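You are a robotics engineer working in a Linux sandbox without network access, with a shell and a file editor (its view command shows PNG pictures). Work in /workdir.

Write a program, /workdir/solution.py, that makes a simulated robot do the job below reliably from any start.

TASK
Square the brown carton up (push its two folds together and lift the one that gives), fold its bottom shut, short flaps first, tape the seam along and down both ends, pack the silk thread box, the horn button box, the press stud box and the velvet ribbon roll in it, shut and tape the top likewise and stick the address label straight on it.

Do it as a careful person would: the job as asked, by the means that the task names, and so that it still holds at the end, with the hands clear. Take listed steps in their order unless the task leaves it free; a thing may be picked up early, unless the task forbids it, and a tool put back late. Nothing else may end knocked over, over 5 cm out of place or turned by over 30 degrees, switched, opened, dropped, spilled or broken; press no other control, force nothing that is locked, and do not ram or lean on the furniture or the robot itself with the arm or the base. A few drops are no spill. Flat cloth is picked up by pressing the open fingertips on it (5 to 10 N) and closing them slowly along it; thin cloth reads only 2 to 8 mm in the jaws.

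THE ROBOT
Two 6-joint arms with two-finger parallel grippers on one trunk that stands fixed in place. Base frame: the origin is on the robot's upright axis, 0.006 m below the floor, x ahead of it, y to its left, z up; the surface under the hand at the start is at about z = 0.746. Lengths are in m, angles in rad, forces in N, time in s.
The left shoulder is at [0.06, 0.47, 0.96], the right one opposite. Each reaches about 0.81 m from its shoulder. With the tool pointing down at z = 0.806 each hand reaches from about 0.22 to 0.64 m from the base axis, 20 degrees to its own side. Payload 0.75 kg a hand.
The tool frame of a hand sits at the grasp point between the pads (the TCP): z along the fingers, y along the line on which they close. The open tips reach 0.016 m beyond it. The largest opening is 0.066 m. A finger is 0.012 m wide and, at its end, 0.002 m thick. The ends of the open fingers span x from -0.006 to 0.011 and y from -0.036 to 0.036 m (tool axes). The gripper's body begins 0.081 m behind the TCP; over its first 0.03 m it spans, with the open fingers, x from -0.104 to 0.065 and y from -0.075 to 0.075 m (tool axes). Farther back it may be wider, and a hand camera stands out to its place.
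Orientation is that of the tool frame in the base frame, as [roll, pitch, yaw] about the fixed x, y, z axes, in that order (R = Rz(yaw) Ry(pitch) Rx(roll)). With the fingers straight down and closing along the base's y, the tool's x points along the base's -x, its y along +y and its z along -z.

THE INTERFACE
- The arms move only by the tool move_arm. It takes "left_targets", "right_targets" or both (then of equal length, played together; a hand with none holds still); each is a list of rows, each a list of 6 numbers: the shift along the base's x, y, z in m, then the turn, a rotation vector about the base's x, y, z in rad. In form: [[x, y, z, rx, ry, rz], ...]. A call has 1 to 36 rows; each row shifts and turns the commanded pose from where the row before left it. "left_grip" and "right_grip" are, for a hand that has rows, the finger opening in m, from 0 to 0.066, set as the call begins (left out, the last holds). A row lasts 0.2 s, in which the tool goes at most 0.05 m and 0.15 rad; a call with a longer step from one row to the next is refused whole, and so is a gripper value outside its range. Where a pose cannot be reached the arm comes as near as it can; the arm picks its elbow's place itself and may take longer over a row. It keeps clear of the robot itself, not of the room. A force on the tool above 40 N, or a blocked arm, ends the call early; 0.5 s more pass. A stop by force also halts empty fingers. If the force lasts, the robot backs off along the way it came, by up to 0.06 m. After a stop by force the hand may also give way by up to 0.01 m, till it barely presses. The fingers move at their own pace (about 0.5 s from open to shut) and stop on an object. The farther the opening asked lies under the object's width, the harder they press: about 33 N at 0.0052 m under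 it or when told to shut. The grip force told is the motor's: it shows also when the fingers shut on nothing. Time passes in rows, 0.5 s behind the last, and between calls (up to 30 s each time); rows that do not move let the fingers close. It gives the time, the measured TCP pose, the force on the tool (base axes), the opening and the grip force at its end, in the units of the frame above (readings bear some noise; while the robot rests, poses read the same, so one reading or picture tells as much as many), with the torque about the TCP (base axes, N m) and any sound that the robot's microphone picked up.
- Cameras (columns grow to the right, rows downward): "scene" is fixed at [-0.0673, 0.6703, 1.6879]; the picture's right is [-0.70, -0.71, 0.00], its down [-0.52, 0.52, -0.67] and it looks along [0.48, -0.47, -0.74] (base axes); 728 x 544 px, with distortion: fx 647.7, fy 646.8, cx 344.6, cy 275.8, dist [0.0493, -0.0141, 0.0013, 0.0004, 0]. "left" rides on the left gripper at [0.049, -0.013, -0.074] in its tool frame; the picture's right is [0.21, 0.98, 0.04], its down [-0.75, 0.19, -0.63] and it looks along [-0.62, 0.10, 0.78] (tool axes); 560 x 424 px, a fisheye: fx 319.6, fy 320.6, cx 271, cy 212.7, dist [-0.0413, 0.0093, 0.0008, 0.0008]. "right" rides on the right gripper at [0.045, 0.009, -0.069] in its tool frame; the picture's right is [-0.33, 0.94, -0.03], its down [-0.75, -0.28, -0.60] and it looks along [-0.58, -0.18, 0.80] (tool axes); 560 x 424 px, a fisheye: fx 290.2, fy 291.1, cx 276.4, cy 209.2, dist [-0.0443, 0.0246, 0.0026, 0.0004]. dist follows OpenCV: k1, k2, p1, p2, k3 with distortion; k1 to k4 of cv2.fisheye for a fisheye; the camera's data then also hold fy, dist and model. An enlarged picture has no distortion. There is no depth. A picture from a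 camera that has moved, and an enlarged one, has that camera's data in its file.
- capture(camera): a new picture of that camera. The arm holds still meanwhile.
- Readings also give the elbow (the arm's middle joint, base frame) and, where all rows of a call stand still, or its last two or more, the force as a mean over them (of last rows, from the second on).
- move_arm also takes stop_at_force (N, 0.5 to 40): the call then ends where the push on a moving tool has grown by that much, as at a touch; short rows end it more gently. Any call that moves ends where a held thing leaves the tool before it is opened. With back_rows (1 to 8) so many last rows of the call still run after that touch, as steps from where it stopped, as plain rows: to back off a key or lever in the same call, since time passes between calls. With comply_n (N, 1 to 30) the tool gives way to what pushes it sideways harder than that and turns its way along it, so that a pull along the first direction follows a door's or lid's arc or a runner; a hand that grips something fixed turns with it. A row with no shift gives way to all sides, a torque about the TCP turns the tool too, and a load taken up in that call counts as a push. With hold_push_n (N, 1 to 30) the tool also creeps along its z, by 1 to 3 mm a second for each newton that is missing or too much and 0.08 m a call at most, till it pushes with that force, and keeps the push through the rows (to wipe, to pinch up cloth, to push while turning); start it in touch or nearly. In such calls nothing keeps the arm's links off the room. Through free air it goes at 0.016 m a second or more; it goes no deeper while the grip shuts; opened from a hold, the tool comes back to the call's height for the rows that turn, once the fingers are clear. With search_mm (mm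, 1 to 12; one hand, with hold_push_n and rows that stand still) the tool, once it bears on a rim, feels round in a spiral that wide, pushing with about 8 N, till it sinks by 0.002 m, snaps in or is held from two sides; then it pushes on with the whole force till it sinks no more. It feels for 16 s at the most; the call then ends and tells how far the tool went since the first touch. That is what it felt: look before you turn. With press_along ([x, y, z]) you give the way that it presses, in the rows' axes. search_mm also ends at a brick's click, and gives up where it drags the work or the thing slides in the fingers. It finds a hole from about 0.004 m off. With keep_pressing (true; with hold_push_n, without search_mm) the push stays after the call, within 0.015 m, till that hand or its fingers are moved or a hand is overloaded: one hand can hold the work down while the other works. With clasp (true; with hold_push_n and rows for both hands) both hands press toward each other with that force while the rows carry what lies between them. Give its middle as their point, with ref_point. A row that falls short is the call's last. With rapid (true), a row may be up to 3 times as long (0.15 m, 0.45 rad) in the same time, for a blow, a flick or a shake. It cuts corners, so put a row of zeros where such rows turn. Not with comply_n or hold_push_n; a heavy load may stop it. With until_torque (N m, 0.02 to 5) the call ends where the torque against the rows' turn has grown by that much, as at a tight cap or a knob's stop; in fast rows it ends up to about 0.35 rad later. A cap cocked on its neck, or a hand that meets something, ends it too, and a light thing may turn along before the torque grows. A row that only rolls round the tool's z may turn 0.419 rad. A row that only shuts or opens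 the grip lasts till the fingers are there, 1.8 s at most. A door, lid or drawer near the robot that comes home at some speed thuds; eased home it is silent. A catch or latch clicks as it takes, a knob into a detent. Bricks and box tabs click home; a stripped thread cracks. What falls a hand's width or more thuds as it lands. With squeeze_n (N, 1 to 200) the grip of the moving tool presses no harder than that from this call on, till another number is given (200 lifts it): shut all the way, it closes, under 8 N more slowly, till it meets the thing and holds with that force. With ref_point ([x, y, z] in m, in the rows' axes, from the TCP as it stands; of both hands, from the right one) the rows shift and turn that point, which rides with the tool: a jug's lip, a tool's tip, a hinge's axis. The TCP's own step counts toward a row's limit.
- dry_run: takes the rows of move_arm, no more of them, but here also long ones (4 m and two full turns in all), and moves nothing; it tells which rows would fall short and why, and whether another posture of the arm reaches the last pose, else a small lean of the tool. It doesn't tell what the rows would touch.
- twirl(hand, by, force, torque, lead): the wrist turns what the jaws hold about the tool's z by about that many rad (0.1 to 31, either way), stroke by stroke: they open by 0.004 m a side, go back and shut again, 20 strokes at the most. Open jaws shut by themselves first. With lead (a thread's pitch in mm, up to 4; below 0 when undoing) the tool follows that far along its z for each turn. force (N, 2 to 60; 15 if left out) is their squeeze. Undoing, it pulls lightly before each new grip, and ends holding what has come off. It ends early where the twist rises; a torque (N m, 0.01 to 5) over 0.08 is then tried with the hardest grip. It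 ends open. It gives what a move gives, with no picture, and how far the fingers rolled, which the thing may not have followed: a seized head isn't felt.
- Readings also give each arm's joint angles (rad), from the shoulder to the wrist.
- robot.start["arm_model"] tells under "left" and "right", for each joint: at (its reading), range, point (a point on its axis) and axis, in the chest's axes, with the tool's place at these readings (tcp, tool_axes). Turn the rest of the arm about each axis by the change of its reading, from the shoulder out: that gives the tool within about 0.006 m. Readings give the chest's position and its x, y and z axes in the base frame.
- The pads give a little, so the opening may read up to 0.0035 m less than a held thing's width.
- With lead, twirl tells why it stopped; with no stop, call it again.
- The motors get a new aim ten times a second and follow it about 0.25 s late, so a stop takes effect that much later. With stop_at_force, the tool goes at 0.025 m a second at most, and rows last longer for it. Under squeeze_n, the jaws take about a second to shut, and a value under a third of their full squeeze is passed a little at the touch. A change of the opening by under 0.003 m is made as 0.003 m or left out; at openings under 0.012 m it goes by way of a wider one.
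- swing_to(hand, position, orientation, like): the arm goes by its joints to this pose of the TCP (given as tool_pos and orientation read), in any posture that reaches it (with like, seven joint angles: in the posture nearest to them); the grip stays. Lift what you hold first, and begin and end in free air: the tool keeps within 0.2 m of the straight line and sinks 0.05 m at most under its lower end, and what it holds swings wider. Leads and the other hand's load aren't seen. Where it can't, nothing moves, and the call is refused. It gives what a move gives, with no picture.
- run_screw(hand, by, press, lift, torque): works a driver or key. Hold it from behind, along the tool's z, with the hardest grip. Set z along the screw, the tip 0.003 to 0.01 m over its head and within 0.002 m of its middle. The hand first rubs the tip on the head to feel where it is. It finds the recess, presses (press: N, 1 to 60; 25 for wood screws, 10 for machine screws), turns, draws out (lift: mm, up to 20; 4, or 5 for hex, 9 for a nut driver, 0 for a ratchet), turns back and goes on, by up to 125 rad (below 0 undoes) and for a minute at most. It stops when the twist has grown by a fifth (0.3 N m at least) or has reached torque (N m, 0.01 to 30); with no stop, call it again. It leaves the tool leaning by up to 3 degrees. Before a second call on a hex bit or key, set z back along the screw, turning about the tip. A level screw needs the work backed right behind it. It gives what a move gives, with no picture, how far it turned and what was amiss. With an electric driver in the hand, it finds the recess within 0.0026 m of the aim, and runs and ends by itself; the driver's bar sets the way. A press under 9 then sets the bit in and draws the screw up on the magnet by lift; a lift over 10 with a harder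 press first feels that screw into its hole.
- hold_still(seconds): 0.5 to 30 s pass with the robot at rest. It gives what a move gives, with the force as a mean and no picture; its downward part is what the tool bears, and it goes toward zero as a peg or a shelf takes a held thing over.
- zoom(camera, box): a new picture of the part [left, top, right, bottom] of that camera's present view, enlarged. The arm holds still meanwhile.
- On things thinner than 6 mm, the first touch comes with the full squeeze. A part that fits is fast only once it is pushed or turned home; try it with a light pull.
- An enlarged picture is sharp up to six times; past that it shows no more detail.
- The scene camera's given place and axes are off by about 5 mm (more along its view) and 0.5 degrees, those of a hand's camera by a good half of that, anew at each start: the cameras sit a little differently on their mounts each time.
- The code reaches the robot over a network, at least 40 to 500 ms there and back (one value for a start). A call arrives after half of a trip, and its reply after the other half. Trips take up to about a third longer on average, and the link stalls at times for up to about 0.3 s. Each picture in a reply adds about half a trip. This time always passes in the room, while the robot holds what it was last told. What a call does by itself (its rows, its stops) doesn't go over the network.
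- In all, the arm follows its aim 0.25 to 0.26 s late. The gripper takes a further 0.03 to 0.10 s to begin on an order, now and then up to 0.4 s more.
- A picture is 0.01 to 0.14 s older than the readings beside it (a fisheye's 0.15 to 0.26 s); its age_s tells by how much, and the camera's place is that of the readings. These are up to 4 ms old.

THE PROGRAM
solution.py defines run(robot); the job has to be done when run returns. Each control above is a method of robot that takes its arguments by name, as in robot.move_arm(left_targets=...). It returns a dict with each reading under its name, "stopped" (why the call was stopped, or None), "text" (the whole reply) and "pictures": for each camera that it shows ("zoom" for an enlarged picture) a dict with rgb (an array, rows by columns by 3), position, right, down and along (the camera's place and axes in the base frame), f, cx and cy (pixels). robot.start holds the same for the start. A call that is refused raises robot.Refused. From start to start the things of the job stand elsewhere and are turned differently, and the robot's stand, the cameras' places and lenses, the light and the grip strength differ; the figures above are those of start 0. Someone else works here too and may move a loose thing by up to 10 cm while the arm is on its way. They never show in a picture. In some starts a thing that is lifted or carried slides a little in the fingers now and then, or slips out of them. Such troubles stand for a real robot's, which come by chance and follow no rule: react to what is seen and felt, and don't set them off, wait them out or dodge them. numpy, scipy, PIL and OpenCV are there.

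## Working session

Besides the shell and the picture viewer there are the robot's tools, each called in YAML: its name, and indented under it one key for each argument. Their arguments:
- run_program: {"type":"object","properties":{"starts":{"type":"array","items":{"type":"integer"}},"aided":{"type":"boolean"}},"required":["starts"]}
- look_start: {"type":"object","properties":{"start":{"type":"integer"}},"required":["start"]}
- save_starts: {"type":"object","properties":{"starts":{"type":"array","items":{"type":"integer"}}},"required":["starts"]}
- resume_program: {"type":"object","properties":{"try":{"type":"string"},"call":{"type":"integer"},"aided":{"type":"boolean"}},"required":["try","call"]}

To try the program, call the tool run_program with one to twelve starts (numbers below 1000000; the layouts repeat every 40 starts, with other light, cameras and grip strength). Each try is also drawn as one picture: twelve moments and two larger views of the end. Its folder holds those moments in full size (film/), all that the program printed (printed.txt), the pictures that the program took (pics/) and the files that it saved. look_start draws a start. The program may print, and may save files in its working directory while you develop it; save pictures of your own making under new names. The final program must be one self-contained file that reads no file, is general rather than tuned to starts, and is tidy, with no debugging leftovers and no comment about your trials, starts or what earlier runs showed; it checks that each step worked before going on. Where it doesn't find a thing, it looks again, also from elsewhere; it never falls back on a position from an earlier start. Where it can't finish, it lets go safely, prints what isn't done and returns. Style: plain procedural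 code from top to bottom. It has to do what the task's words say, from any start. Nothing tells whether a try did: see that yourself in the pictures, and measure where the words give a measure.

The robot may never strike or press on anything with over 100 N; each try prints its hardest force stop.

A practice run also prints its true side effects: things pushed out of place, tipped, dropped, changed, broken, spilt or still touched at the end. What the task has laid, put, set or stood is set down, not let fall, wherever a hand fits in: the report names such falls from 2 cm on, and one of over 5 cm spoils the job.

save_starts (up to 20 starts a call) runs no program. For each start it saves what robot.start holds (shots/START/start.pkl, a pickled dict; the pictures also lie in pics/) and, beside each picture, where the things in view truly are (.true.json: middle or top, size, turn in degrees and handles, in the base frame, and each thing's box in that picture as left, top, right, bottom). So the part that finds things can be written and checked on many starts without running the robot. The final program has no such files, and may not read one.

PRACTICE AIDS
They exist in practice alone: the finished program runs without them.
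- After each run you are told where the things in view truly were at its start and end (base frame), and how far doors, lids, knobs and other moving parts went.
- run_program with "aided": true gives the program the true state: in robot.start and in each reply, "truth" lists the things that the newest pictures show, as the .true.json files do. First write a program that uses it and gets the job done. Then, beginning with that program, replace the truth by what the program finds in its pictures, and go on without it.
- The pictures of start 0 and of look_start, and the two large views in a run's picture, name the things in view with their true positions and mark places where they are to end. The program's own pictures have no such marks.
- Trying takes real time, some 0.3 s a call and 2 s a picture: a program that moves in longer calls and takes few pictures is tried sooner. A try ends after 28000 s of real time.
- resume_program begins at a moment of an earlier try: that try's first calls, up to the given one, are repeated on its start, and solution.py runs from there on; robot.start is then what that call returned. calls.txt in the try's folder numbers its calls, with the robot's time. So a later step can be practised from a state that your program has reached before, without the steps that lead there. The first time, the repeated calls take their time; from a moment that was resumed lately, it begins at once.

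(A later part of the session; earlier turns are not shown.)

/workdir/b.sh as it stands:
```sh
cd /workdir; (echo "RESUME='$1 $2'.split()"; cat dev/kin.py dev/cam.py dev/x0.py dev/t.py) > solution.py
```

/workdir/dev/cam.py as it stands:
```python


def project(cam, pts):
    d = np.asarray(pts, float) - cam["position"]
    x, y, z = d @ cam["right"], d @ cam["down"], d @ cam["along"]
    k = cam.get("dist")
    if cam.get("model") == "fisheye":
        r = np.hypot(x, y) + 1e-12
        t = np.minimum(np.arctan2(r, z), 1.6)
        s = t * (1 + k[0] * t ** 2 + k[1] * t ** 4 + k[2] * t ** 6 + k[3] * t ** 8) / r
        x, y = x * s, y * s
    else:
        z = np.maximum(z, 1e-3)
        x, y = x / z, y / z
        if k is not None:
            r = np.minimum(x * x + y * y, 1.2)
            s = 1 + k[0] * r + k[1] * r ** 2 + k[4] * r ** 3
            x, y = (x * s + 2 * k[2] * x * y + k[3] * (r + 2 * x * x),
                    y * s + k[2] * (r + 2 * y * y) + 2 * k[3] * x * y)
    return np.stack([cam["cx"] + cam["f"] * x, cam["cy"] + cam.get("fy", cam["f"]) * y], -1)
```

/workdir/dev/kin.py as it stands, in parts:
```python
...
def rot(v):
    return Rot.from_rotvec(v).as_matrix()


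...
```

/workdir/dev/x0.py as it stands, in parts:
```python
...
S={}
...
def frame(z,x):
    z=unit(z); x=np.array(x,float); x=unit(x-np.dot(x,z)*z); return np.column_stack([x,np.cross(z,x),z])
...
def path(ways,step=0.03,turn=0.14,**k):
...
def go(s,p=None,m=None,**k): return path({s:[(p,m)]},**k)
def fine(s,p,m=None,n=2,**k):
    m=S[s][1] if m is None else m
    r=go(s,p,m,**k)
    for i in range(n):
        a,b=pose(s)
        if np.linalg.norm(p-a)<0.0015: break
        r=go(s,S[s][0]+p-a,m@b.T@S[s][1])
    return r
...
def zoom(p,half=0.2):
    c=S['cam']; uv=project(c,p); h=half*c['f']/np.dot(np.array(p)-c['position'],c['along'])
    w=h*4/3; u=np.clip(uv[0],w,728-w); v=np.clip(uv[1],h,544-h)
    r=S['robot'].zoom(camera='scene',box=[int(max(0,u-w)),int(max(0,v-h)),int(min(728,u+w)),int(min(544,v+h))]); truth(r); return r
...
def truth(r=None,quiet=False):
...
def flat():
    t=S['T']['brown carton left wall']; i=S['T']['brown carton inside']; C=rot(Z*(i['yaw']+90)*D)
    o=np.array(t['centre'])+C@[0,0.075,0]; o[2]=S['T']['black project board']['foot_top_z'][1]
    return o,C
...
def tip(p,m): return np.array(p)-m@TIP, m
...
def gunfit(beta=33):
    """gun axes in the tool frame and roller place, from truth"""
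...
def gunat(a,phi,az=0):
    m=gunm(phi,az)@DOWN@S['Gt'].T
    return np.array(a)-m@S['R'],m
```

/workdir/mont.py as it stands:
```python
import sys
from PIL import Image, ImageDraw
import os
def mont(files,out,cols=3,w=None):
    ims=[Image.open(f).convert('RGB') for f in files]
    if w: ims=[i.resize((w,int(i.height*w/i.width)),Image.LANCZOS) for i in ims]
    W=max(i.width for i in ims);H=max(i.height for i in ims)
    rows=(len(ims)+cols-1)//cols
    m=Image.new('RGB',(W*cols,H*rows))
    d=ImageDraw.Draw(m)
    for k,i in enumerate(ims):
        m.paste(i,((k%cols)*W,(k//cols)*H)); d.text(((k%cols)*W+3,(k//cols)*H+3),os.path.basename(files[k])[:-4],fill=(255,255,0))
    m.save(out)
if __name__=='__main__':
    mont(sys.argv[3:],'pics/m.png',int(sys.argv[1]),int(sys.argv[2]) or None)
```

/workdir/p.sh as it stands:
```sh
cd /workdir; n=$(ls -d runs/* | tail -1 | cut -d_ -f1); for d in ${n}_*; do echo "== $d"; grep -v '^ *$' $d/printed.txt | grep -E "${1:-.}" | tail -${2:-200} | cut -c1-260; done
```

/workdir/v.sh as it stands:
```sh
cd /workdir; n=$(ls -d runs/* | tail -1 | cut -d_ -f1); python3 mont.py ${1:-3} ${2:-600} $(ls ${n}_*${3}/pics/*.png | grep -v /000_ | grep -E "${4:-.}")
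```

```bash
cd /workdir && sh p.sh | sed 's/BW=.*RW=2.0//' | cut -c1-200; sh v.sh 4 500
```

```text
== runs/014_start7
   T 
{'name': 'red tape gun', 'centre': [0.432, -0.496, 1.017], 'size': [0.307, 0.125, 0.058], 'yaw': 6.0, 'tilt': 35, 'foot_top_z': [0.9, 1.134], 'handles': [[0.358, -0.52, 1.072]]}
   gun in tool [ 8.1 31.7 -4.1] roller [ 0.557 -0.534  0.943] [-0.178 -0.026  0.086] axis [0.54 0.19 0.82] res 3e-05
R 15 [ 0.463 -0.265  1.048] e [  1.   1. -23.] [-0.7  2.3 -1.2] F [5.5, 7.2, -4.6] g 0.0195 
   T carton[0.463, -0.104, 0.755] y-96.0 t0  gun[0.443, -0.297, 1.008] y-103.0 t89 
   gun in tool [ 4.9 32.  -4.5] roller [ 0.439 -0.303  0.858] [-0.172 -0.023  0.089] axis [-0.98  0.17  0.02] res 4e-05
   T carton[0.463, -0.104, 0.755] y-96.0 t0  gun[0.443, -0.297, 1.008] y-103.0 t89 
   T carton[0.463, -0.104, 0.755] y-96.0 t0  gun[0.443, -0.297, 1.008] y-103.0 t89 
R 18 [ 0.456 -0.265  0.982] e [-2.  1. -4.] [ 0.6  0.7 -0.5] F [-0.5, 0.6, -1.2] g 0.0195 
R 19 [ 0.458 -0.266  0.983] e [-3. -0. -8.] [ 0.7  1.2 -0.8] F [-0.6, 0.7, -2.4] g 0.0195 
R 20 [ 0.459 -0.266  0.985] e [ -2.  -0. -10.] [ 0.4  1.3 -0.7] F [-0.4, 0.4, -2.4] g 0.0195 
   T carton[0.463, -0.104, 0.755] y-96.0 t0  gun[0.443, -0.296, 0.943] y-96.0 t90 
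   gun in tool [ 4.8 32.  -4.4] roller [ 0.443 -0.297  0.793] [-0.171 -0.025  0.089] axis [-0.99  0.1  -0.  ] res 1e-05
R 22 [ 0.459 -0.266  0.984] e [-2. -0. -5.] [ 0.5  0.9 -0.5] F [0.5, 1.6, -0.6] g 0.0195 
   gun in tool [ 5.8 32.  -4.8] roller [ 0.444 -0.297  0.792] [-0.172 -0.024  0.089] axis [-1.    0.08  0.  ] res 1e-05
R 23 [ 0.459 -0.266  0.98 ] e [-2. -0. -5.] [ 0.6  0.9 -0.6] F [0.2, 0.3, -1.3] g 0.0195 
   gun in tool [ 7.  32.1 -4.2] roller [ 0.444 -0.294  0.787] [-0.173 -0.027  0.089] axis [-1.    0.07  0.  ] res 2e-05
R 24 [ 0.459 -0.265  0.974] e [-1. -0. -6.] [ 0.5  0.9 -0.6] F [-0.1, 0.7, -0.3] g 0.0195 
   gun in tool [ 5.8 32.  -4.8] roller [ 0.444 -0.297  0.782] [-0.172 -0.024  0.089] axis [-1.    0.08  0.  ] res 1e-05
R 25 [ 0.459 -0.266  0.969] e [-1. -0. -6.] [ 0.5  0.8 -0.6] F [0.1, 1.8, -0.9] g 0.0195 
   gun in tool [ 6.  32.  -4.8] roller [ 0.444 -0.297  0.777] [-0.172 -0.024  0.088] axis [-1.    0.08 -0.  ] res 2e-05
R 26 [ 0.46  -0.265  0.967] e [-1. -0. -3.] [ 0.2  0.5 -0.2] F [-0.4, 1.1, 1.7] g 0.0195 
   gun in tool [ 6.9 31.9 -4.8] roller [ 0.445 -0.297  0.775] [-0.172 -0.025  0.088] axis [-1.    0.06 -0.  ] res 2e-05
R 27 [ 0.461 -0.265  0.967] e [1. 1. 2.] [-0.1  0.1  0.1] F [0.2, 1.3, 5.9] g 0.0195 
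   gun in tool [ 5.6 31.  -4.5] roller [ 0.446 -0.297  0.775] [-0.173 -0.025  0.085] axis [-1.    0.08 -0.  ] res 0.0001
R 28 [ 0.463 -0.264  0.966] e [2. 1. 7.] [-0.3 -0.6  0.4] F [0.4, 0.8, 9.8] g 0.0195 
   gun in tool [ 5.4 30.2 -4.9] roller [ 0.447 -0.298  0.775] [-0.175 -0.023  0.083] axis [-1.    0.08  0.  ] res 4e-05
   T carton[0.463, -0.104, 0.758] y-95.0 t2  gun[0.447, -0.295, 0.925] y-95.0 t90 
   T carton[0.463, -0.104, 0.758] y-95.0 t2  gun[0.447, -0.295, 0.925] y-95.0 t90 
R 31 [ 0.464 -0.25   0.963] e [ 2. -5.  3.] [-1.9 -0.   0.9] F [-3.0, -5.6, 7.8] g 0.0198 
   T carton[0.463, -0.104, 0.758] y-95.0 t2  gun[0.449, -0.284, 0.924] y-95.0 t90 
   gun in tool [ 4.6 30.7 -7.1] roller [ 0.448 -0.297  0.775] [-0.174 -0.016  0.085] axis [-1.    0.08  0.  ] res 2e-05
R 32 [ 0.467 -0.231  0.963] e [ 2. -6.  3.] [-2.1  0.   1. ] F [-3.1, -6.3, 7.6] g 0.0198 
   T carton[0.463, -0.104, 0.758] y-95.0 t2  gun[0.451, -0.265, 0.925] y-95.0 t90 
   gun in tool [ 4.5 30.6 -7.2] roller [ 0.45  -0.279  0.776] [-0.174 -0.015  0.085] axis [-1.    0.08  0.  ] res 5e-05
   T carton[0.463, -0.104, 0.758] y-95.0 t2  gun[0.451, -0.264, 0.925] y-95.0 t90 
R 34 [ 0.469 -0.211  0.963] e [ 2. -5.  3.] [-2.3 -0.   1.1] F [-3.2, -7.0, 7.9] g 0.0198 
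   T carton[0.463, -0.104, 0.758] y-95.0 t2  gun[0.453, -0.245, 0.925] y-95.0 t90 
   gun in tool [ 3.8 30.3 -6.6] roller [ 0.452 -0.258  0.776] [-0.174 -0.016  0.084] axis [-1.    0.09 -0.  ] res 0.0
R 35 [ 0.472 -0.191  0.963] e [ 3. -5.  3.] [-2.4 -0.1  1.1] F [-3.5, -7.6, 8.8] g 0.0198 
   T carton[0.463, -0.104, 0.758] y-95.0 t2  gun[0.455, -0.225, 0.926] y-95.0 t90 
   gun in tool [ 3.6 30.3 -7.3] roller [ 0.454 -0.241  0.777] [-0.174 -0.014  0.084] axis [-1.    0.09 -0.  ] res 1e-05
   T carton[0.463, -0.104, 0.758] y-95.0 t2  gun[0.455, -0.225, 0.926] y-95.0 t90 
R 37 [ 0.474 -0.172  0.964] e [ 3. -6.  4.] [-2.4 -0.1  1.1] F [-3.4, -8.0, 8.2] g 0.0198 
   T carton[0.463, -0.104, 0.758] y-95.0 t2  gun[0.458, -0.206, 0.927] y-94.0 t90 
   gun in tool [ 4.5 30.7 -7.9] roller [ 0.457 -0.222  0.778] [-0.174 -0.013  0.085] axis [-1.    0.07 -0.  ] res 6e-05
R 38 [ 0.476 -0.15   0.964] e [ 3. -4.  5.] [-2.2 -0.2  1.1] F [-2.2, -7.4, 8.2] g 0.0198 
   T carton[0.463, -0.104, 0.755] y-95.0 t0 BW=178.0 LW=2.0 gun[0.46, -0.185, 0.927] y-94.0 t90 
   gun in tool [ 4.5 30.6 -7.7] roller [ 0.459 -0.201  0.778] [-0.174 -0.012  0.084] axis [-1.    0.07 -0.  ] res 1e-05
   T carton[0.463, -0.104, 0.755] y-95.0 t0 BW=178.0 LW=2.0 gun[0.46, -0.185, 0.927] y-94.0 t90 
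END 39
```

View /workdir/pics/m.png

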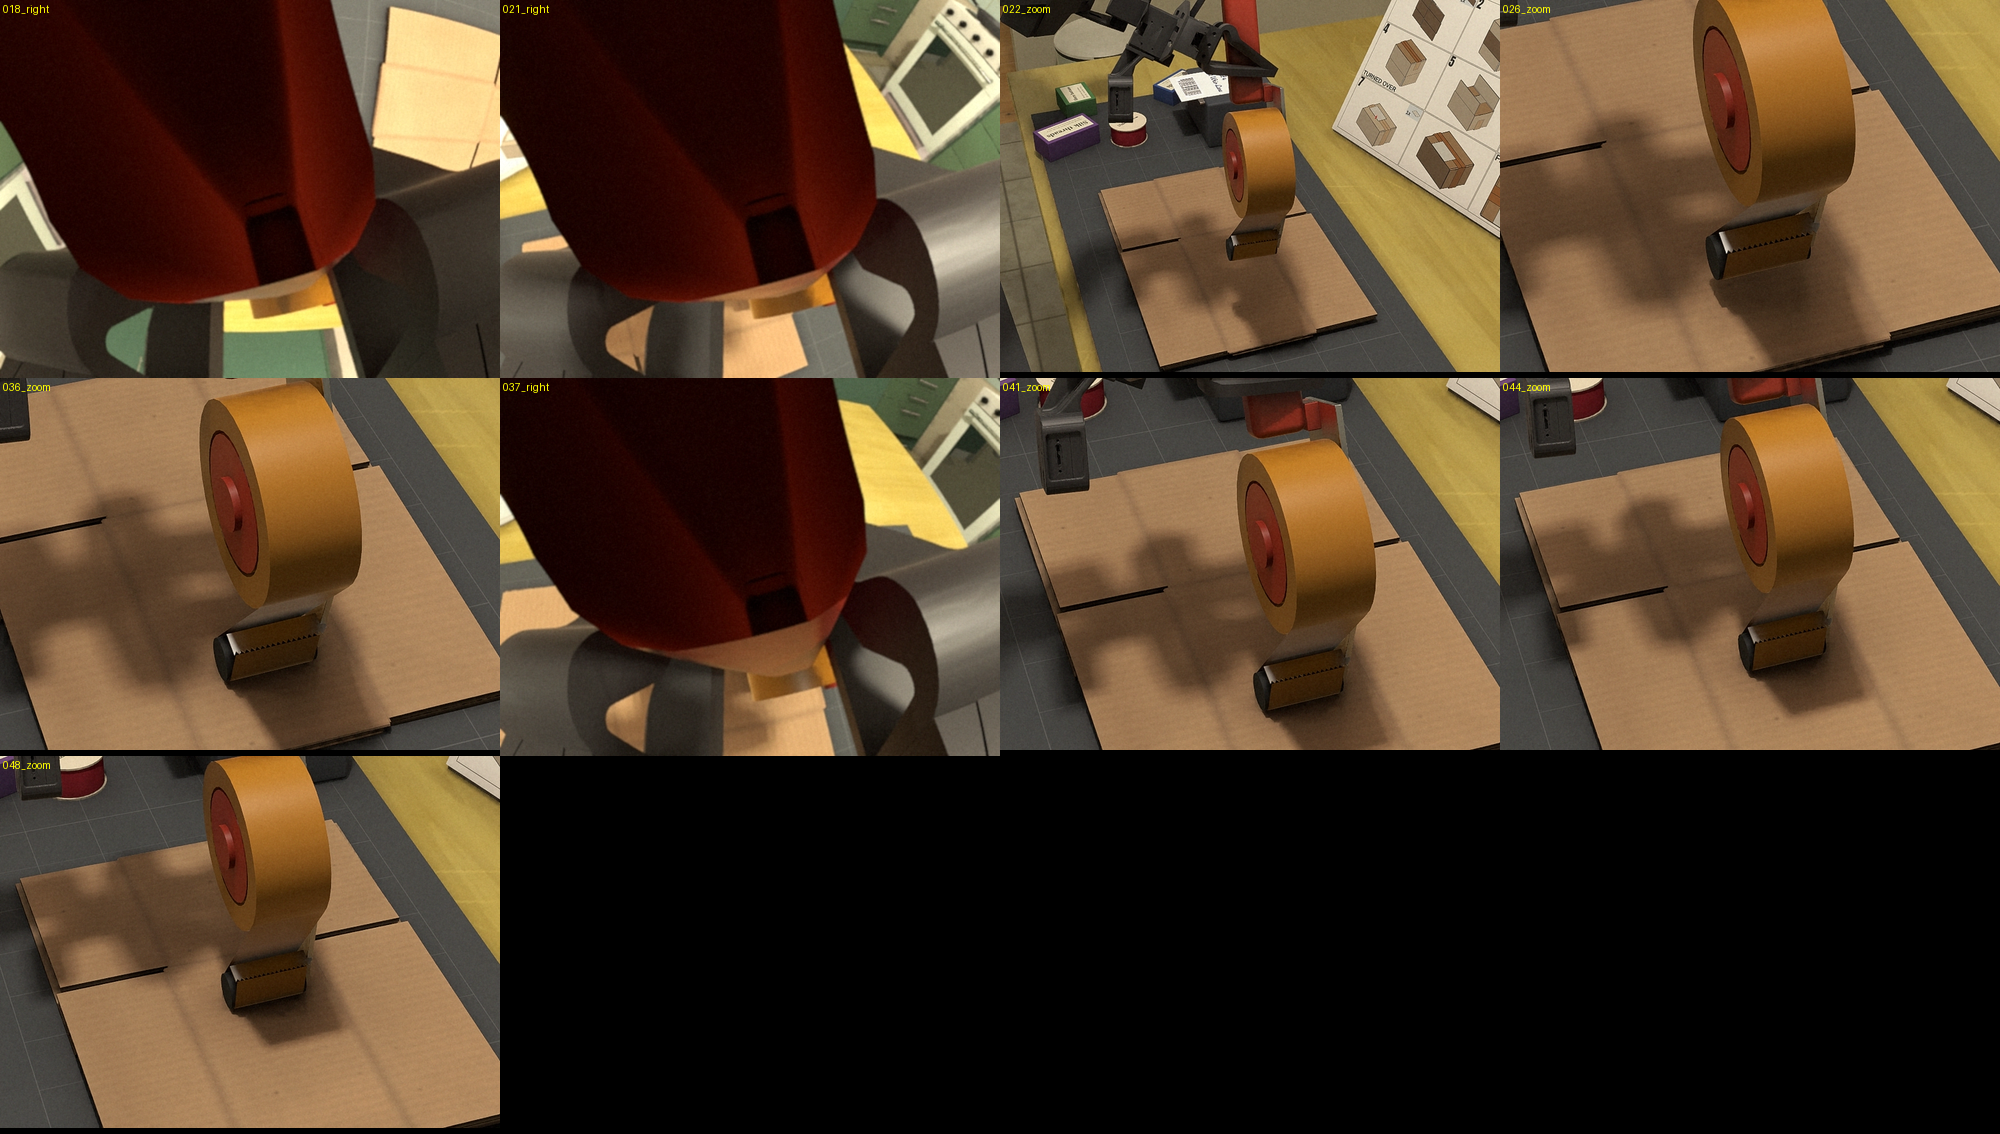

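```bash
cd /workdir && cat > dev/t.py <<'E'
def main(robot):
    o,C=flat()
    go('right',S['right'][0]+Z*0.06)
    for phi in (20,-10,-40):
        a=o+C@[0.03,-0.075,0.012+0.010]
        fine('right',*gunat(a+Z*0.02,phi,84)); truth(quiet=True); gunfit()
        fine('right',*gunat(a+Z*0.01,phi,84),n=1)
        for i in range(14):
            r=go('right',S['right'][0]-Z*0.005)
            if r['right_contact_force'][2]>6: break
        truth(quiet=True); gunfit()
        for i in range(4):
            r=go('right',S['right'][0]-C@X*0.025,step=0.008); truth(); gunfit()
            if i%2: zoom(a+Z*0.05,0.12)
        go('right',S['right'][0]+Z*0.04); zoom(a+Z*0.05,0.12)
E
sh b.sh 014_start7 39
```

```text
(no output)
```

resume_program:
  try: "014_start7"
  call: 39
  aided: true

```text
start 7: the program ran to its end; ended at 125 s after 63 calls; force stops 0; side effects: swap gun is still touched; picture: runs/015_start7/film.png
truly, at the start (base frame, m): brown carton middle [0.463, -0.104, 0.755], turned -96.0 degrees; silk thread box middle [0.341, 0.15, 0.769], turned -164.0 degrees; brown carton inside top [0.418, -0.099, 0.831], turned -96.0 degrees; horn button box middle [0.383, 0.252, 0.768], turned 92.0 degrees; press stud box middle [0.545, 0.231, 0.766], turned -151.0 degrees; velvet ribbon roll middle [0.431, 0.134, 0.768], turned 23.0 degrees; address label middle [0.559, 0.113, 0.828], turned -96.0 degrees; brown carton left bottom flap middle [0.381, -0.066, 0.761], turned to 0.0 degrees (shut 90.0, open 0.0); brown carton front bottom flap middle [0.374, -0.095, 0.755], turned to 0.0 degrees (shut 90.0, open 0.0); brown carton left wall middle [0.465, -0.074, 0.761], turned to 2.0 degrees (shut 90.0, open 0.0); brown carton back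 bottom flap middle [0.36, -0.244, 0.764], turned to 0.0 degrees (shut 90.0, open 0.0); black project board middle [0.45, -0.178, 0.747], turned -96.0 degrees; brown carton right bottom flap middle [0.361, -0.275, 0.757], turned to -0.0 degrees (shut 90.0, open 0.0); brown carton back wall middle [0.448, -0.253, 0.764], turned to 178.0 degrees (shut 90.0, open 0.0); brown carton right wall middle [0.445, -0.283, 0.757], turned to 2.0 degrees (shut 90.0, open 0.0); brown carton left top flap middle [0.55, -0.082, 0.761], turned to 0.0 degrees (shut 90.0, open 0.0)
truly, at the end (base frame, m): brown carton middle [0.462, -0.104, 0.755], turned -95.0 degrees; silk thread box middle [0.341, 0.15, 0.769], turned -164.0 degrees; brown carton inside top [0.418, -0.1, 0.831], turned -95.0 degrees; horn button box middle [0.383, 0.252, 0.768], turned 92.0 degrees; press stud box middle [0.545, 0.231, 0.766], turned -151.0 degrees; velvet ribbon roll middle [0.431, 0.134, 0.768], turned 23.0 degrees; address label middle [0.559, 0.113, 0.828], turned -95.0 degrees; red tape gun middle [0.493, -0.086, 0.858], turned 175.0 degrees; brown carton left top flap middle [0.549, -0.082, 0.761], turned to 0.3 degrees (shut 90.0, open 0.0); brown carton left wall middle [0.465, -0.074, 0.761], turned to 2.0 degrees (shut 90.0, open 0.0); brown carton front top flap middle [0.55, -0.112, 0.755], turned to 0.0 degrees (shut 90.0, open 0.0); brown carton left bottom flap middle [0.38, -0.066, 0.761], turned to 0.4 degrees (shut 90.0, open 0.0); black project board middle [0.45, -0.178, 0.747], turned -95.0 degrees; brown carton front bottom flap middle [0.374, -0.095, 0.755], turned to 0.0 degrees (shut 90.0, open 0.0); label feeder middle [0.585, 0.111, 0.79], turned -95.0 degrees; brown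 carton back top flap middle [0.536, -0.261, 0.764], turned to 0.0 degrees (shut 90.0, open 0.0)
truly, parts that move: brown carton left bottom flap turns from 90 (shut) to 0 (open) degrees: 0 at the start, 0 to 0.4 on the way, 0.4 at the end; brown carton front bottom flap turns from 90 (shut) to 0 (open) degrees: 0 at the start, 0 to 0 on the way, 0 at the end; brown carton left wall turns from 90 (shut) to 0 (open) degrees: 2 at the start, 2 to 2 on the way, 2 at the end; brown carton back bottom flap turns from 90 (shut) to 0 (open) degrees: 0 at the start, 0 to 0 on the way, 0 at the end; brown carton right bottom flap turns from 90 (shut) to 0 (open) degrees: -0 at the start, -0 to -0 on the way, 0 at the end; brown carton back wall turns from 90 (shut) to 0 (open) degrees: 178 at the start, 178 to 178 on the way, 178 at the end; brown carton right wall turns from 90 (shut) to 0 (open) degrees: 2 at the start, 2 to 2 on the way, 2 at the end; brown carton left top flap turns from 90 (shut) to 0 (open) degrees: 0 at the start, 0 to 0.4 on the way, 0.3 at the end
```

```bash
cd /workdir && sh p.sh | sed 's/BW=.*RW=2.0//' | cut -c1-160 | grep -v ' T ' | head -60; sh v.sh 3 560
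```

```text
== runs/015_start7
R 40 [ 0.472 -0.148  0.985] e [ -1.  -1. -34.] [-2.   2.4 -0.4] F [0.6, -0.7, -9.6] g 0.0198 
R 41 [ 0.467 -0.086  0.973] e [  2. -26. -13.] [ -3.1   1.4 -28.3] F [3.4, 5.5, -4.7] g 0.0198  right hand out of reach, approached as far as the arm can: row 9
R 42 [ 0.466 -0.085  0.973] e [  2. -25. -13.] [ -3.2   1.4 -27.5] F [3.6, 4.5, -1.9] g 0.0198  right hand out of reach, approached as far as the arm can: row 1
R 43 [ 0.465 -0.085  0.972] e [  1. -25. -13.] [ -3.4   1.4 -27.2] F [1.2, 4.5, -3.0] g 0.0198  right hand out of reach, approached as far as the arm can: row 1
   gun in tool [ 4.4 31.  -6.5] roller [ 0.478 -0.121  0.777] [-0.177 -0.015  0.089] axis [-0.55 -0.83  0.05] res 2e-05
R 44 [ 0.465 -0.085  0.972] e [  3. -24.  -8.] [ -2.6   2.1 -27.1] F [1.2, 2.8, -2.7] g 0.0198  right hand out of reach, approached as far as the arm can: row 1
R 45 [ 0.464 -0.084  0.972] e [  3. -24.  -8.] [ -2.8   2.  -26.7] F [0.6, 3.9, -0.9] g 0.0198  right hand out of reach, approached as far as the arm can: row 1
R 46 [ 0.465 -0.085  0.972] e [ 0. -0.  5.] [ 0.1  0.1 -0.1] F [-0.4, 1.8, -2.9] g 0.0198 
R 47 [ 0.465 -0.085  0.972] e [ 0. -0. 10.] [ 0.5  0.3 -0.3] F [0.3, 0.5, -2.9] g 0.0198 
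R 48 [ 0.465 -0.086  0.972] e [ 1. -1. 15.] [ 1.5 -0.2 -0.9] F [1.4, 0.4, -1.1] g 0.0198 
R 49 [ 0.465 -0.085  0.971] e [ 0. -1. 19.] [ 1.5 -1.1 -0. ] F [1.2, -0.5, 1.4] g 0.0198 
R 50 [ 0.467 -0.085  0.971] e [ 3. -0. 24.] [ 2.3 -1.3 -0.6] F [-1.7, 3.9, 5.3] g 0.0195 
R 51 [ 0.468 -0.084  0.971] e [ 3.  0. 28.] [ 2.9 -1.7 -0.7] F [-1.8, 4.5, 7.8] g 0.0195 
   gun in tool [ 6.  29.3 -6.4] roller [ 0.48  -0.113  0.776] [-0.177 -0.019  0.083] axis [-0.54 -0.84  0.03] res 1e-05
R 52 [ 0.447 -0.082  0.968] e [ 8. -0. 26.] [ 1.  -3.7  0.8] F [6.9, 4.0, 6.7] g 0.0198 
   gun in tool [ 5.3 29.8 -7.1] roller [ 0.471 -0.118  0.776] [-0.177 -0.016  0.085] axis [-0.52 -0.85  0.03] res 1e-05
R 53 [ 0.422 -0.08   0.968] e [ 8. -0. 26.] [ 1.  -3.6  0.6] F [6.8, 3.4, 5.6] g 0.0198 
   gun in tool [ 5.4 29.9 -7.3] roller [ 0.447 -0.116  0.776] [-0.177 -0.015  0.085] axis [-0.52 -0.85  0.03] res 1e-05
R 55 [ 0.397 -0.078  0.968] e [ 8. -1. 26.] [ 0.9 -3.6  0.7] F [5.4, 4.1, 5.8] g 0.0198 
   gun in tool [ 5.3 30.  -7.4] roller [ 0.423 -0.116  0.777] [-0.176 -0.013  0.085] axis [-0.52 -0.85  0.03] res 3e-05
R 56 [ 0.373 -0.076  0.968] e [ 8. -1. 26.] [ 0.9 -3.6  0.7] F [6.5, 4.9, 5.9] g 0.0198 
   gun in tool [ 5.3 30.  -7.2] roller [ 0.397 -0.113  0.776] [-0.177 -0.014  0.085] axis [-0.52 -0.85  0.03] res 1e-05
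R 58 [ 0.367 -0.081  0.976] e [ 2. -5. -6.] [-0.8 -0.  -0.3] F [-0.4, 1.8, -6.9] g 0.0198 
R 60 [ 0.564 -0.074  0.986] e [ 0. -3.  6.] [ 1.   0.1 -2. ] F [-11.4, -4.9, -5.2] g 0.0198 
R 61 [ 0.564 -0.071  0.979] e [ 1. -3.  6.] [ 1.3  0.3 -1.6] F [-11.6, -6.3, -5.0] g 0.0198 
   gun in tool [ 5.7 29.7 -7.3] roller [ 0.496 -0.078  0.788] [-0.183 -0.011  0.086] axis [-0.09 -1.    0.  ] res 2e-05
R 62 [ 0.566 -0.073  0.965] e [  3.  -2. -11.] [ 0.2  1.3 -1.2] F [11.2, 3.5, -4.2] g 0.0195 
R 63 [ 0.564 -0.072  0.965] e [  5.  -4. -22.] [ 0.1  2.7 -1.8] F [1.5, 0.6, -8.7] g 0.0198 
R 64 [ 0.564 -0.072  0.966] e [  4.  -4. -17.] [ 0.1  2.3 -1.6] F [7.9, 4.2, -4.9] g 0.0198 
R 65 [ 0.564 -0.071  0.966] e [  5.  -3. -11.] [ 0.5  2.  -1.6] F [13.9, 4.8, -2.1] g 0.0198 
R 66 [ 0.563 -0.071  0.965] e [ 4. -3. -8.] [ 1.   2.  -1.8] F [13.9, 5.5, -1.0] g 0.0195 
R 67 [ 0.564 -0.071  0.963] e [ 4. -2. -4.] [ 1.2  2.  -1.9] F [12.6, 5.2, -1.7] g 0.0195 
R 68 [ 0.564 -0.071  0.961] e [ 4. -2. -1.] [ 1.3  1.8 -1.8] F [11.2, 5.1, -0.1] g 0.0195 
R 69 [ 0.563 -0.071  0.959] e [ 4. -2.  1.] [ 1.5  1.8 -2. ] F [10.7, 4.3, -0.1] g 0.0195 
R 70 [ 0.563 -0.07   0.958] e [ 4. -2.  6.] [ 2.   2.2 -2.3] F [11.3, 4.3, 3.3] g 0.0195 
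R 71 [ 0.563 -0.07   0.957] e [ 4. -2. 10.] [ 2.3  2.3 -2.5] F [10.7, 3.5, 5.0] g 0.0195 
R 72 [ 0.563 -0.07   0.956] e [ 4. -1. 14.] [ 2.9  2.4 -2.9] F [10.7, 4.2, 5.5] g 0.0198 
R 73 [ 0.564 -0.07   0.955] e [ 4. -1. 18.] [ 3.   2.1 -3. ] F [10.0, 3.5, 6.6] g 0.0198 
   gun in tool [ 5.5 25.1 -1.1] roller [ 0.472 -0.075  0.775] [-0.187 -0.031  0.071] axis [-0.15 -0.99  0.03] res 2e-05
R 74 [ 0.541 -0.069  0.952] e [ 6. -2. 15.] [ 3.   2.9 -3.4] F [9.6, 2.6, 6.8] g 0.0201 
   gun in tool [ 3.7 24.9  0.5] roller [ 0.443 -0.071  0.776] [-0.186 -0.035  0.071] axis [-0.18 -0.98  0.05] res 0.00015
R 75 [ 0.516 -0.066  0.952] e [ 6. -2. 15.] [ 3.   2.9 -3.4] F [8.8, 2.8, 5.7] g 0.0201 
   gun in tool [ 3.5 24.8  0.4] roller [ 0.419 -0.069  0.775] [-0.186 -0.036  0.071] axis [-0.19 -0.98  0.05] res 1e-05
R 77 [ 0.491 -0.064  0.953] e [ 6. -2. 15.] [ 2.8  2.7 -3.2] F [8.3, 4.9, 4.1] g 0.0204 
   gun in tool [ 4.4 24.7  0.4] roller [ 0.393 -0.069  0.775] [-0.187 -0.036  0.069] axis [-0.17 -0.98  0.05] res 2e-05
R 78 [ 0.466 -0.062  0.952] e [ 7. -2. 15.] [ 2.7  2.7 -3. ] F [8.3, 3.7, 5.0] g 0.0204 
   gun in tool [ 4.1 24.7  0.4] roller [ 0.368 -0.068  0.775] [-0.187 -0.036  0.069] axis [-0.17 -0.98  0.05] res 2e-05
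R 80 [ 0.463 -0.064  0.962] e [  3.  -4. -15.] [-0.1  1.8 -1.7] F [0.6, 0.8, -9.6] g 0.0195 
R 82 [ 0.614 -0.078  0.959] e [-34.   2.  32.] [-1.  -5.7 -2.3] F [-12.4, -4.8, 0.7] g 0.0195  right hand out of reach, approached as far as the arm can: row 6 
R 83 [ 0.614 -0.078  0.963] e [-34.   2.  36.] [-0.8 -6.3 -2.2] F [-11.4, -3.8, 0.6] g 0.0195  right hand out of reach, approached as far as the arm can: row 1 
R 84 [ 0.614 -0.079  0.953] e [-34.   1.  26.] [-1.  -5.3 -2.2] F [-5.0, -2.1, 0.9] g 0.0195  right hand out of reach, approached as far as the arm can: row 1 (
   gun in tool [ 5.2 26.6 -2. ] roller [ 0.482 -0.068  0.8  ] [-0.186 -0.026  0.076] axis [-0.14 -0.99 -0.03] res 2e-05
R 85 [ 0.614 -0.079  0.953] e [-33.   1.  35.] [ 1.1 -7.8 -2. ] F [-12.9, -4.4, 0.0] g 0.0195  right hand out of reach, approached as far as the arm can: row 1 
R 86 [ 0.615 -0.079  0.956] e [-32.   1.  37.] [ 1.4 -8.  -2.2] F [-4.4, -2.2, 0.4] g 0.0195  right hand out of reach, approached as far as the arm can: row 1 (
R 87 [ 0.614 -0.08   0.932] e [ -1.  -1. -19.] [-0.6  1.5  0.1] F [2.9, -0.4, -3.0] g 0.0195 
R 88 [ 0.614 -0.079  0.93 ] e [ -1.  -1. -15.] [-0.5  1.3  0. ] F [1.6, 0.8, -1.2] g 0.0195 
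R 89 [ 0.614 -0.079  0.925] e [ -1.  -1. -16.] [-0.3  1.9 -0.1] F [-0.8, 0.0, -0.6] g 0.0195 
R 90 [ 0.614 -0.079  0.925] e [ -0.   0. -10.] [-0.1  1.7 -0.2] F [0.1, -0.3, 0.1] g 0.0195 
R 91 [ 0.614 -0.078  0.918] e [ -1.   1. -13.] [ 0.4  3.6 -0.7] F [-9.0, -2.7, 1.8] g 0.0195 
```

View /workdir/pics/m.png

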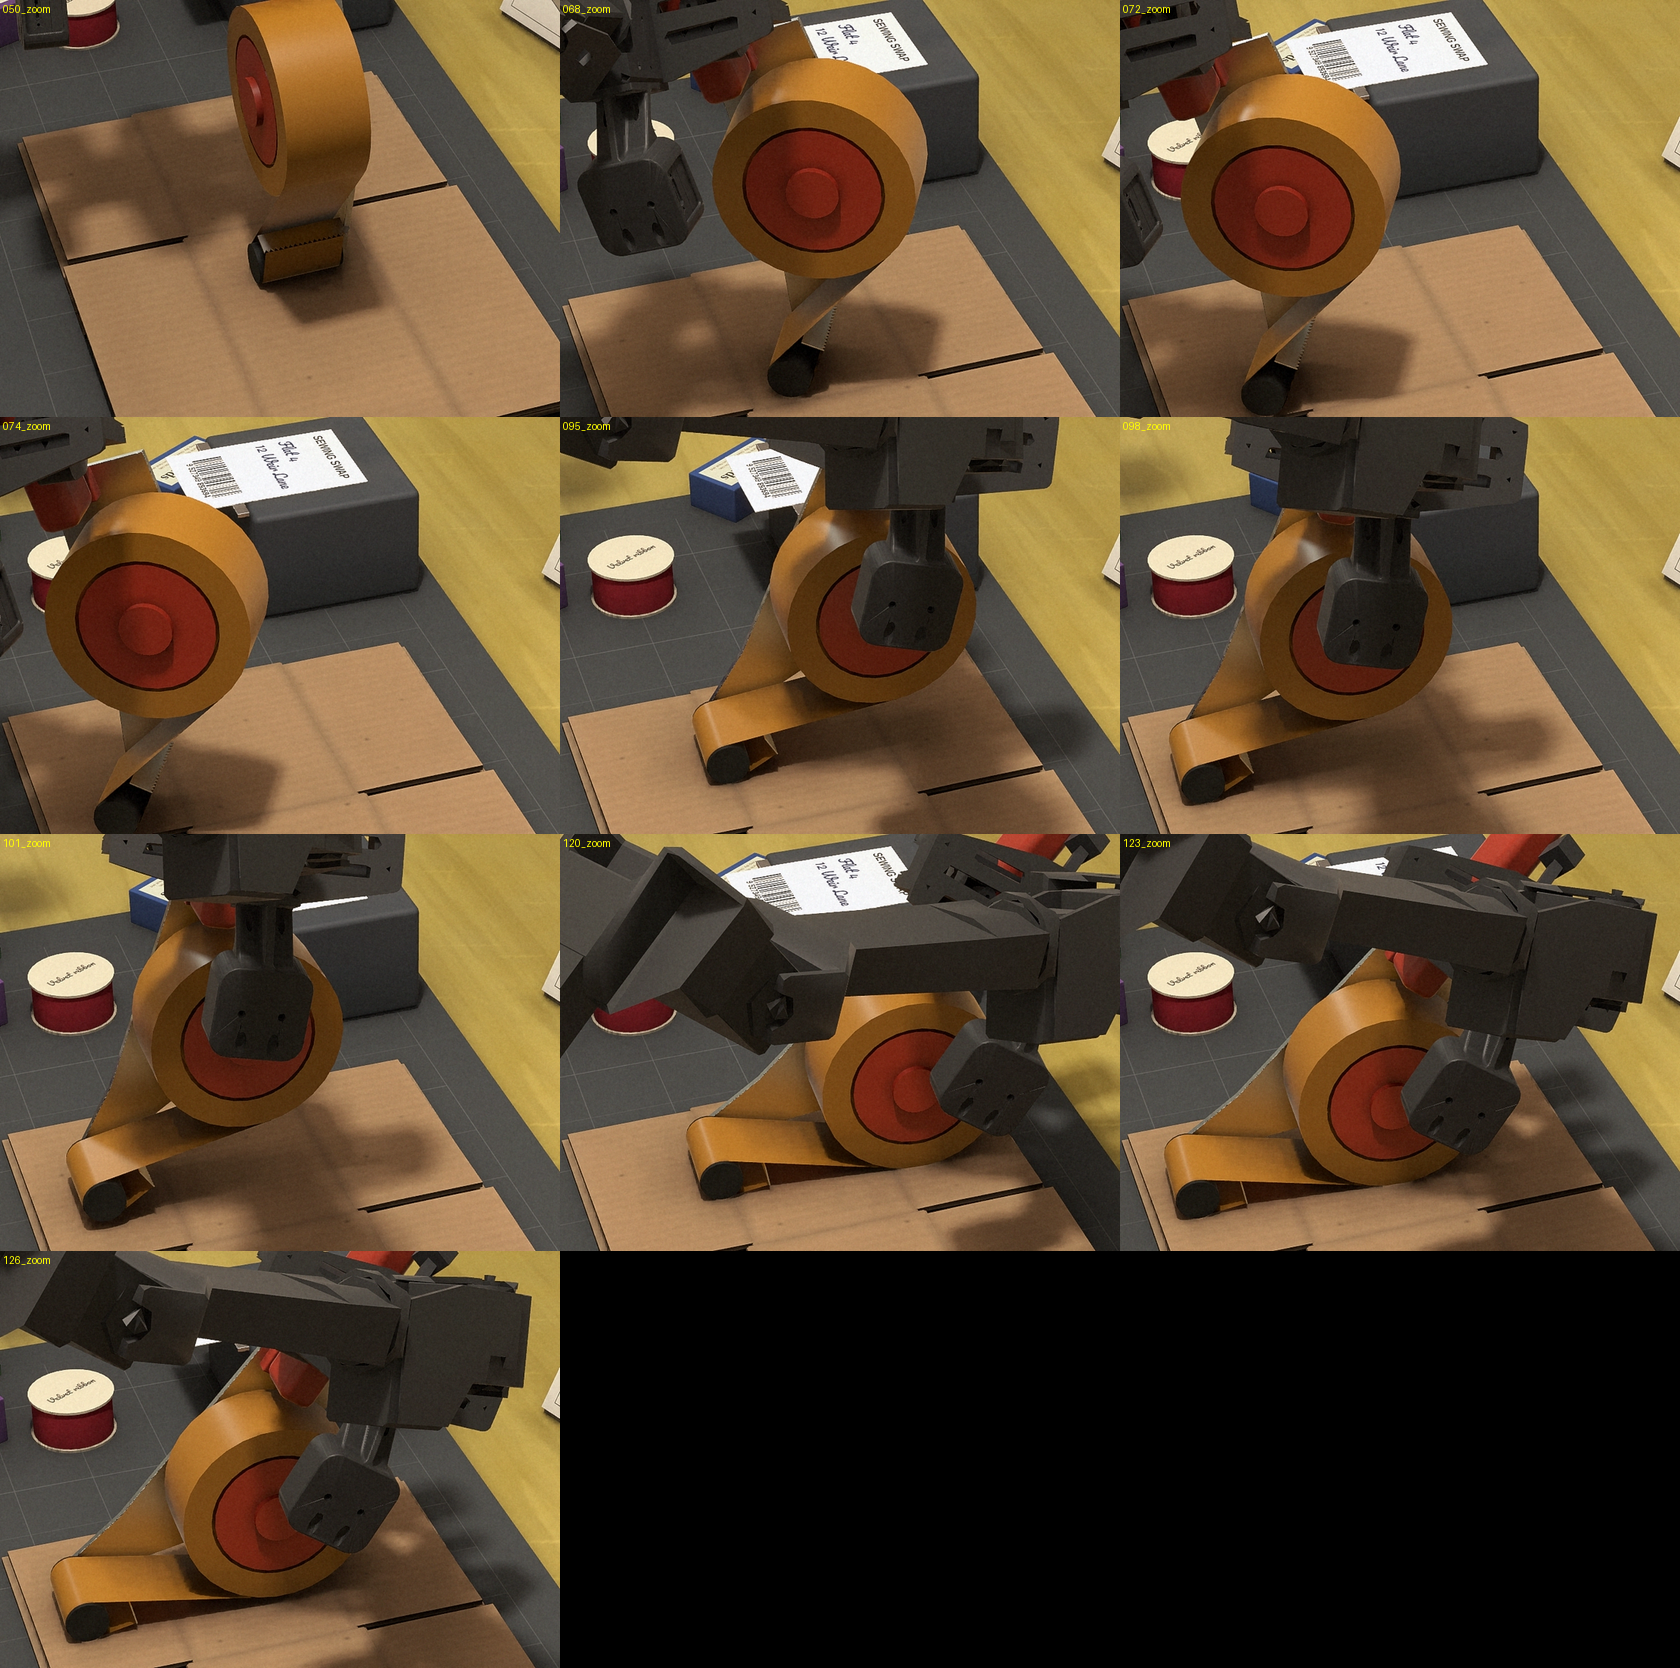

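```bash
cd /workdir && cat >> dev/x0.py <<'E'
def lying():
    t=S['T']['brown carton']; C=rot(Z*(t['yaw']+90)*D); o=np.array(t['centre']); o[2]=S['T']['black project board']['foot_top_z'][1]
    return o,C
def wall(): return S['T']['brown carton right wall']['now']
def tl(a,az=90): return np.array([np.sin(a*D)*np.cos(az*D),np.sin(a*D)*np.sin(az*D),-np.cos(a*D)])
E
cat > dev/t.py <<'E'
def main(robot):
    o,C=lying()
    m=S['left'][1]
    path({'left':[tip(o+C@[-0.03,0.14,0.02],m),tip(o+C@[-0.01,0.11,0.008],m),tip(o+C@[0,0.05,0.008],m),tip(o+C@[-0.03,0.12,0.04],m),tip(o+C@[-0.1,0.3,0.25],m)]},step=0.02); truth()
    o,C=lying(); m=C@frame(tl(10),Y)
    arc=lambda a,dz=0:tip(o+C@[0,-0.085-0.15*np.cos(a*D),0.007+0.15*np.sin(a*D)+dz],m)
    a=wall()
    path({'right':[(S['right'][0]+Z*0.04,None),arc(a,0.03)]},right_grip=0.05)
    for top in (140,155):
        a=wall(); path({'right':[arc(a,0.03),arc(a+5,-0.012)]}); truth()
        for b in list(np.arange(a+15,top,15))+[top]:
            go('right',*arc(b,-0.012),step=0.012); truth()
        zoom(o,0.22)
        path({'right':[arc(b,0.02) for b in np.arange(top,80,-15)]}); truth()
        o,C=lying()
    zoom(o,0.22)
    go('right',S['right'][0]+Z*0.03)
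E
sed -i 's/^    o,C=lying()$/    o,C=lying()/' dev/t.py; python3 - <<'E'
s=open('/workdir/dev/t.py').read()
s=s.replace("    m=S['left'][1]\n","    m=S['left'][1]; go('right',S['right'][0]+Z*0.07)\n")
open('/workdir/dev/t.py','w').write(s)
E
sh b.sh 012_start7 79
```

```text
(no output)
```

resume_program:
  try: "012_start7"
  call: 79
  aided: true

```text
start 7: the program ran to its end; ended at 139 s after 21 calls; force stops 3, the hardest at 46 N; side effects: the hand isn't clear of swap label; picture: runs/016_start7/film.png
truly, at the start (base frame, m): brown carton middle [0.463, -0.104, 0.755], turned -96.0 degrees; silk thread box middle [0.341, 0.15, 0.769], turned -164.0 degrees; brown carton inside top [0.418, -0.099, 0.831], turned -96.0 degrees; horn button box middle [0.383, 0.252, 0.768], turned 92.0 degrees; press stud box middle [0.545, 0.231, 0.766], turned -151.0 degrees; velvet ribbon roll middle [0.431, 0.134, 0.768], turned 23.0 degrees; address label middle [0.559, 0.113, 0.828], turned -96.0 degrees; brown carton left bottom flap middle [0.381, -0.066, 0.761], turned to 0.0 degrees (shut 90.0, open 0.0); brown carton front bottom flap middle [0.374, -0.095, 0.755], turned to 0.0 degrees (shut 90.0, open 0.0); brown carton left wall middle [0.465, -0.074, 0.761], turned to 2.0 degrees (shut 90.0, open 0.0); brown carton back bottom flap middle [0.36, -0.244, 0.764], turned to 0.0 degrees (shut 90.0, open 0.0); black project board middle [0.45, -0.178, 0.747], turned -96.0 degrees; brown carton right bottom flap middle [0.361, -0.275, 0.757], turned to -0.0 degrees (shut 90.0, open 0.0); brown carton back wall middle [0.448, -0.253, 0.764], turned to 178.0 degrees (shut 90.0, open 0.0); brown carton right wall middle [0.445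, -0.283, 0.757], turned to 2.0 degrees (shut 90.0, open 0.0); brown carton left top flap middle [0.55, -0.082, 0.761], turned to 0.0 degrees (shut 90.0, open 0.0)
truly, at the end (base frame, m): brown carton middle [0.434, -0.226, 0.755], turned -109.0 degrees; silk thread box middle [0.342, 0.15, 0.769], turned -164.0 degrees; horn button box middle [0.383, 0.252, 0.768], turned 92.0 degrees; press stud box middle [0.545, 0.231, 0.766], turned -151.0 degrees; velvet ribbon roll middle [0.431, 0.134, 0.768], turned 23.0 degrees; brown carton back wall middle [0.435, -0.221, 0.908], turned to 88.3 degrees (shut 90.0, open 0.0); brown carton back top flap middle [0.519, -0.251, 0.908], turned to 0.0 degrees (shut 90.0, open 0.0); brown carton back bottom flap middle [0.351, -0.192, 0.908], turned to 0.0 degrees (shut 90.0, open 0.0); label feeder middle [0.585, 0.111, 0.79], turned -96.0 degrees; brown carton right wall middle [0.4, -0.325, 0.832], turned to 91.7 degrees (shut 90.0, open 0.0); brown carton left wall middle [0.47, -0.123, 0.832], turned to 91.7 degrees (shut 90.0, open 0.0); brown carton right top flap middle [0.48, -0.352, 0.832], turned to -0.0 degrees (shut 90.0, open 0.0); brown carton right bottom flap middle [0.319, -0.297, 0.832], turned to -0.0 degrees (shut 90.0, open 0.0); brown carton left bottom flap middle [0.389, -0.095, 0.832], turned to 0.0 degrees (shut 90.0, open 0.0); brown carton left top flap middle [0.55, -0.151, 0.832], turned to 0.0 degrees (shut 90.0, open 0.0); black project board middle [0.451, -0.178, 0.747], turned -96.0 degrees
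truly, parts that move: brown carton left bottom flap turns from 90 (shut) to 0 (open) degrees: 0 at the start, 0 to 0 on the way, 0 at the end; brown carton front bottom flap turns from 90 (shut) to 0 (open) degrees: 0 at the start, 0 to 0 on the way, 0 at the end; brown carton left wall turns from 90 (shut) to 0 (open) degrees: 2 at the start, 2 to 135 on the way, 91.7 at the end; brown carton back bottom flap turns from 90 (shut) to 0 (open) degrees: 0 at the start, 0 to 0 on the way, 0 at the end; brown carton right bottom flap turns from 90 (shut) to 0 (open) degrees: -0 at the start, -0 to -0 on the way, -0 at the end; brown carton back wall turns from 90 (shut) to 0 (open) degrees: 178 at the start, 45 to 178 on the way, 88.3 at the end; brown carton right wall turns from 90 (shut) to 0 (open) degrees: 2 at the start, 2 to 135 on the way, 91.7 at the end; brown carton left top flap turns from 90 (shut) to 0 (open) degrees: 0 at the start, 0 to 0 on the way, 0 at the end
```

```bash
cd /workdir && sh p.sh | cut -c1-160; sh v.sh 3 500
```

```text
== runs/016_start7
   T 
R 80 [ 0.424 -0.341  0.962] e [-4.  1. -9.] [-1.2  1.3 -0.2] F [0.0, 0.4, -4.3] g 0.0201 
L 81 [ 0.469 -0.03   0.774] e [  69. -209. -243.] [ 1.5 -0.4  0.5] F [-9.5, 12.1, 2.9] g 0.0204  left hand out of reach, approached as far as the arm can: row 1
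   T carton[0.466, -0.151, 0.755] y-95.0 t0 BW=112.7 LW=67.3 RW=67.3 
R 82 [ 0.449 -0.3    0.948] e [-4. -2.  4.] [-1.  -0.3 -0.3] F [-6.3, -2.7, -1.8] g 0.0501 
R 83 [ 0.454 -0.287  0.916] e [ 0. -1. 10.] [-1.2 -0.8 -0.1] F [1.0, -2.7, 10.3] g 0.0504 
   T carton[0.466, -0.151, 0.755] y-95.0 t0 BW=112.7 LW=67.3 RW=67.3 
R 84 [ 0.456 -0.264  0.924] e [-0. -4. 12.] [-1.  -1.2 -0.4] F [-6.6, -5.3, 9.1] g 0.0504 
   T carton[0.466, -0.151, 0.755] y-95.0 t0 BW=103.6 LW=76.5 RW=76.5 
R 85 [ 0.464 -0.233  0.928] e [  4. -11.  15.] [-1.4 -1.7 -0.3] F [-8.6, -12.2, 14.6] g 0.0507 
   T carton[0.471, -0.15, 0.755] y-97.0 t0 BW=95.2 LW=84.8 RW=84.8 
R 86 [ 0.472 -0.198  0.928] e [  9. -15.  26.] [-1.1 -2.9 -0.5] F [-8.6, -17.7, 20.1] g 0.0504 
   T carton[0.476, -0.152, 0.755] y-99.0 t0 BW=89.0 LW=91.0 RW=91.0 
R 87 [ 0.47  -0.165  0.9  ] e [  3. -15.  17.] [-1.7 -1.3 -0. ] F [-17.1, -22.4, 17.9] g 0.0519 
   T carton[0.453, -0.214, 0.766] y-104.0 t6 BW=45.0 LW=135.0 RW=135.0 
R 88 [ 0.476 -0.16   0.9  ] e [  8. -34.  41.] [-2.  -2.1  0.6] F [4.6, 1.5, 6.7] g 0.0504 stopped in row 3 (right hand): the force on the tool passed its limit
   T carton[0.461, -0.209, 0.766] y-104.0 t6 BW=45.0 LW=135.0 RW=135.0 
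   T carton[0.461, -0.209, 0.766] y-104.0 t6 BW=45.0 LW=135.0 RW=135.0 
R 90 [ 0.458 -0.225  0.936] e [-1.  2. -9.] [-0.4  0.9 -0.1] F [8.0, 5.3, -0.5] g 0.0534 
   T carton[0.443, -0.209, 0.755] y-108.0 t0 BW=92.1 LW=87.9 RW=87.9 
R 91 [ 0.419 -0.287  0.928] e [-0.  0. 14.] [ 1.1 -1.2 -0.5] F [0.4, 0.1, 10.0] g 0.0537 
   T carton[0.443, -0.209, 0.755] y-108.0 t0 BW=91.7 LW=88.3 RW=88.3 
R 92 [ 0.426 -0.262  0.926] e [-0.  0. 17.] [ 1.7 -1.5 -0.8] F [-1.8, -1.4, 12.5] g 0.0528 
   T carton[0.443, -0.209, 0.755] y-108.0 t0 BW=81.5 LW=98.5 RW=98.5 
R 93 [ 0.437 -0.226  0.909] e [-1.  2. 13.] [ 1.6 -1.1 -0.9] F [-1.0, 1.2, 5.1] g 0.0534 
   T carton[0.438, -0.219, 0.755] y-108.0 t0 BW=61.5 LW=118.5 RW=118.5 
R 94 [ 0.445 -0.202  0.884] e [-3. -4. 10.] [ 0.6 -0.4 -0.2] F [-9.3, -8.1, 7.9] g 0.0522 
   T carton[0.431, -0.235, 0.755] y-108.0 t0 BW=45.0 LW=135.0 RW=135.0 
R 95 [ 0.459 -0.186  0.884] e [  3. -12.  41.] [ 1.4 -2.5 -0.2] F [5.6, 2.7, 4.8] g 0.051 stopped in row 4 (right hand): the force on the tool passed its limit 
   T carton[0.444, -0.221, 0.755] y-109.0 t0 BW=45.0 LW=135.0 RW=135.0 
R 96 [ 0.462 -0.183  0.885] e [  3. -18.  58.] [ 1.6 -2.9 -0.2] F [-2.6, -1.8, 5.0] g 0.0513 stopped in row 6 (right hand): the force on the tool passed its lim
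   T carton[0.447, -0.219, 0.755] y-109.0 t0 BW=45.0 LW=135.0 RW=135.0 
   T carton[0.447, -0.219, 0.755] y-109.0 t0 BW=45.0 LW=135.0 RW=135.0 
R 98 [ 0.424 -0.279  0.94 ] e [ 4.  3. -5.] [-0.   0.2  0.1] F [7.9, 2.8, -1.4] g 0.0519 
   T carton[0.434, -0.226, 0.755] y-109.0 t0 BW=87.9 LW=92.1 RW=92.1 
   T carton[0.434, -0.226, 0.755] y-109.0 t0 BW=88.3 LW=91.7 RW=91.7 
R 100 [ 0.421 -0.28   0.966] e [ 0.  2. -9.] [-0.1  0.9  0.1] F [-0.6, -0.2, -4.4] g 0.0519 
END 100
```

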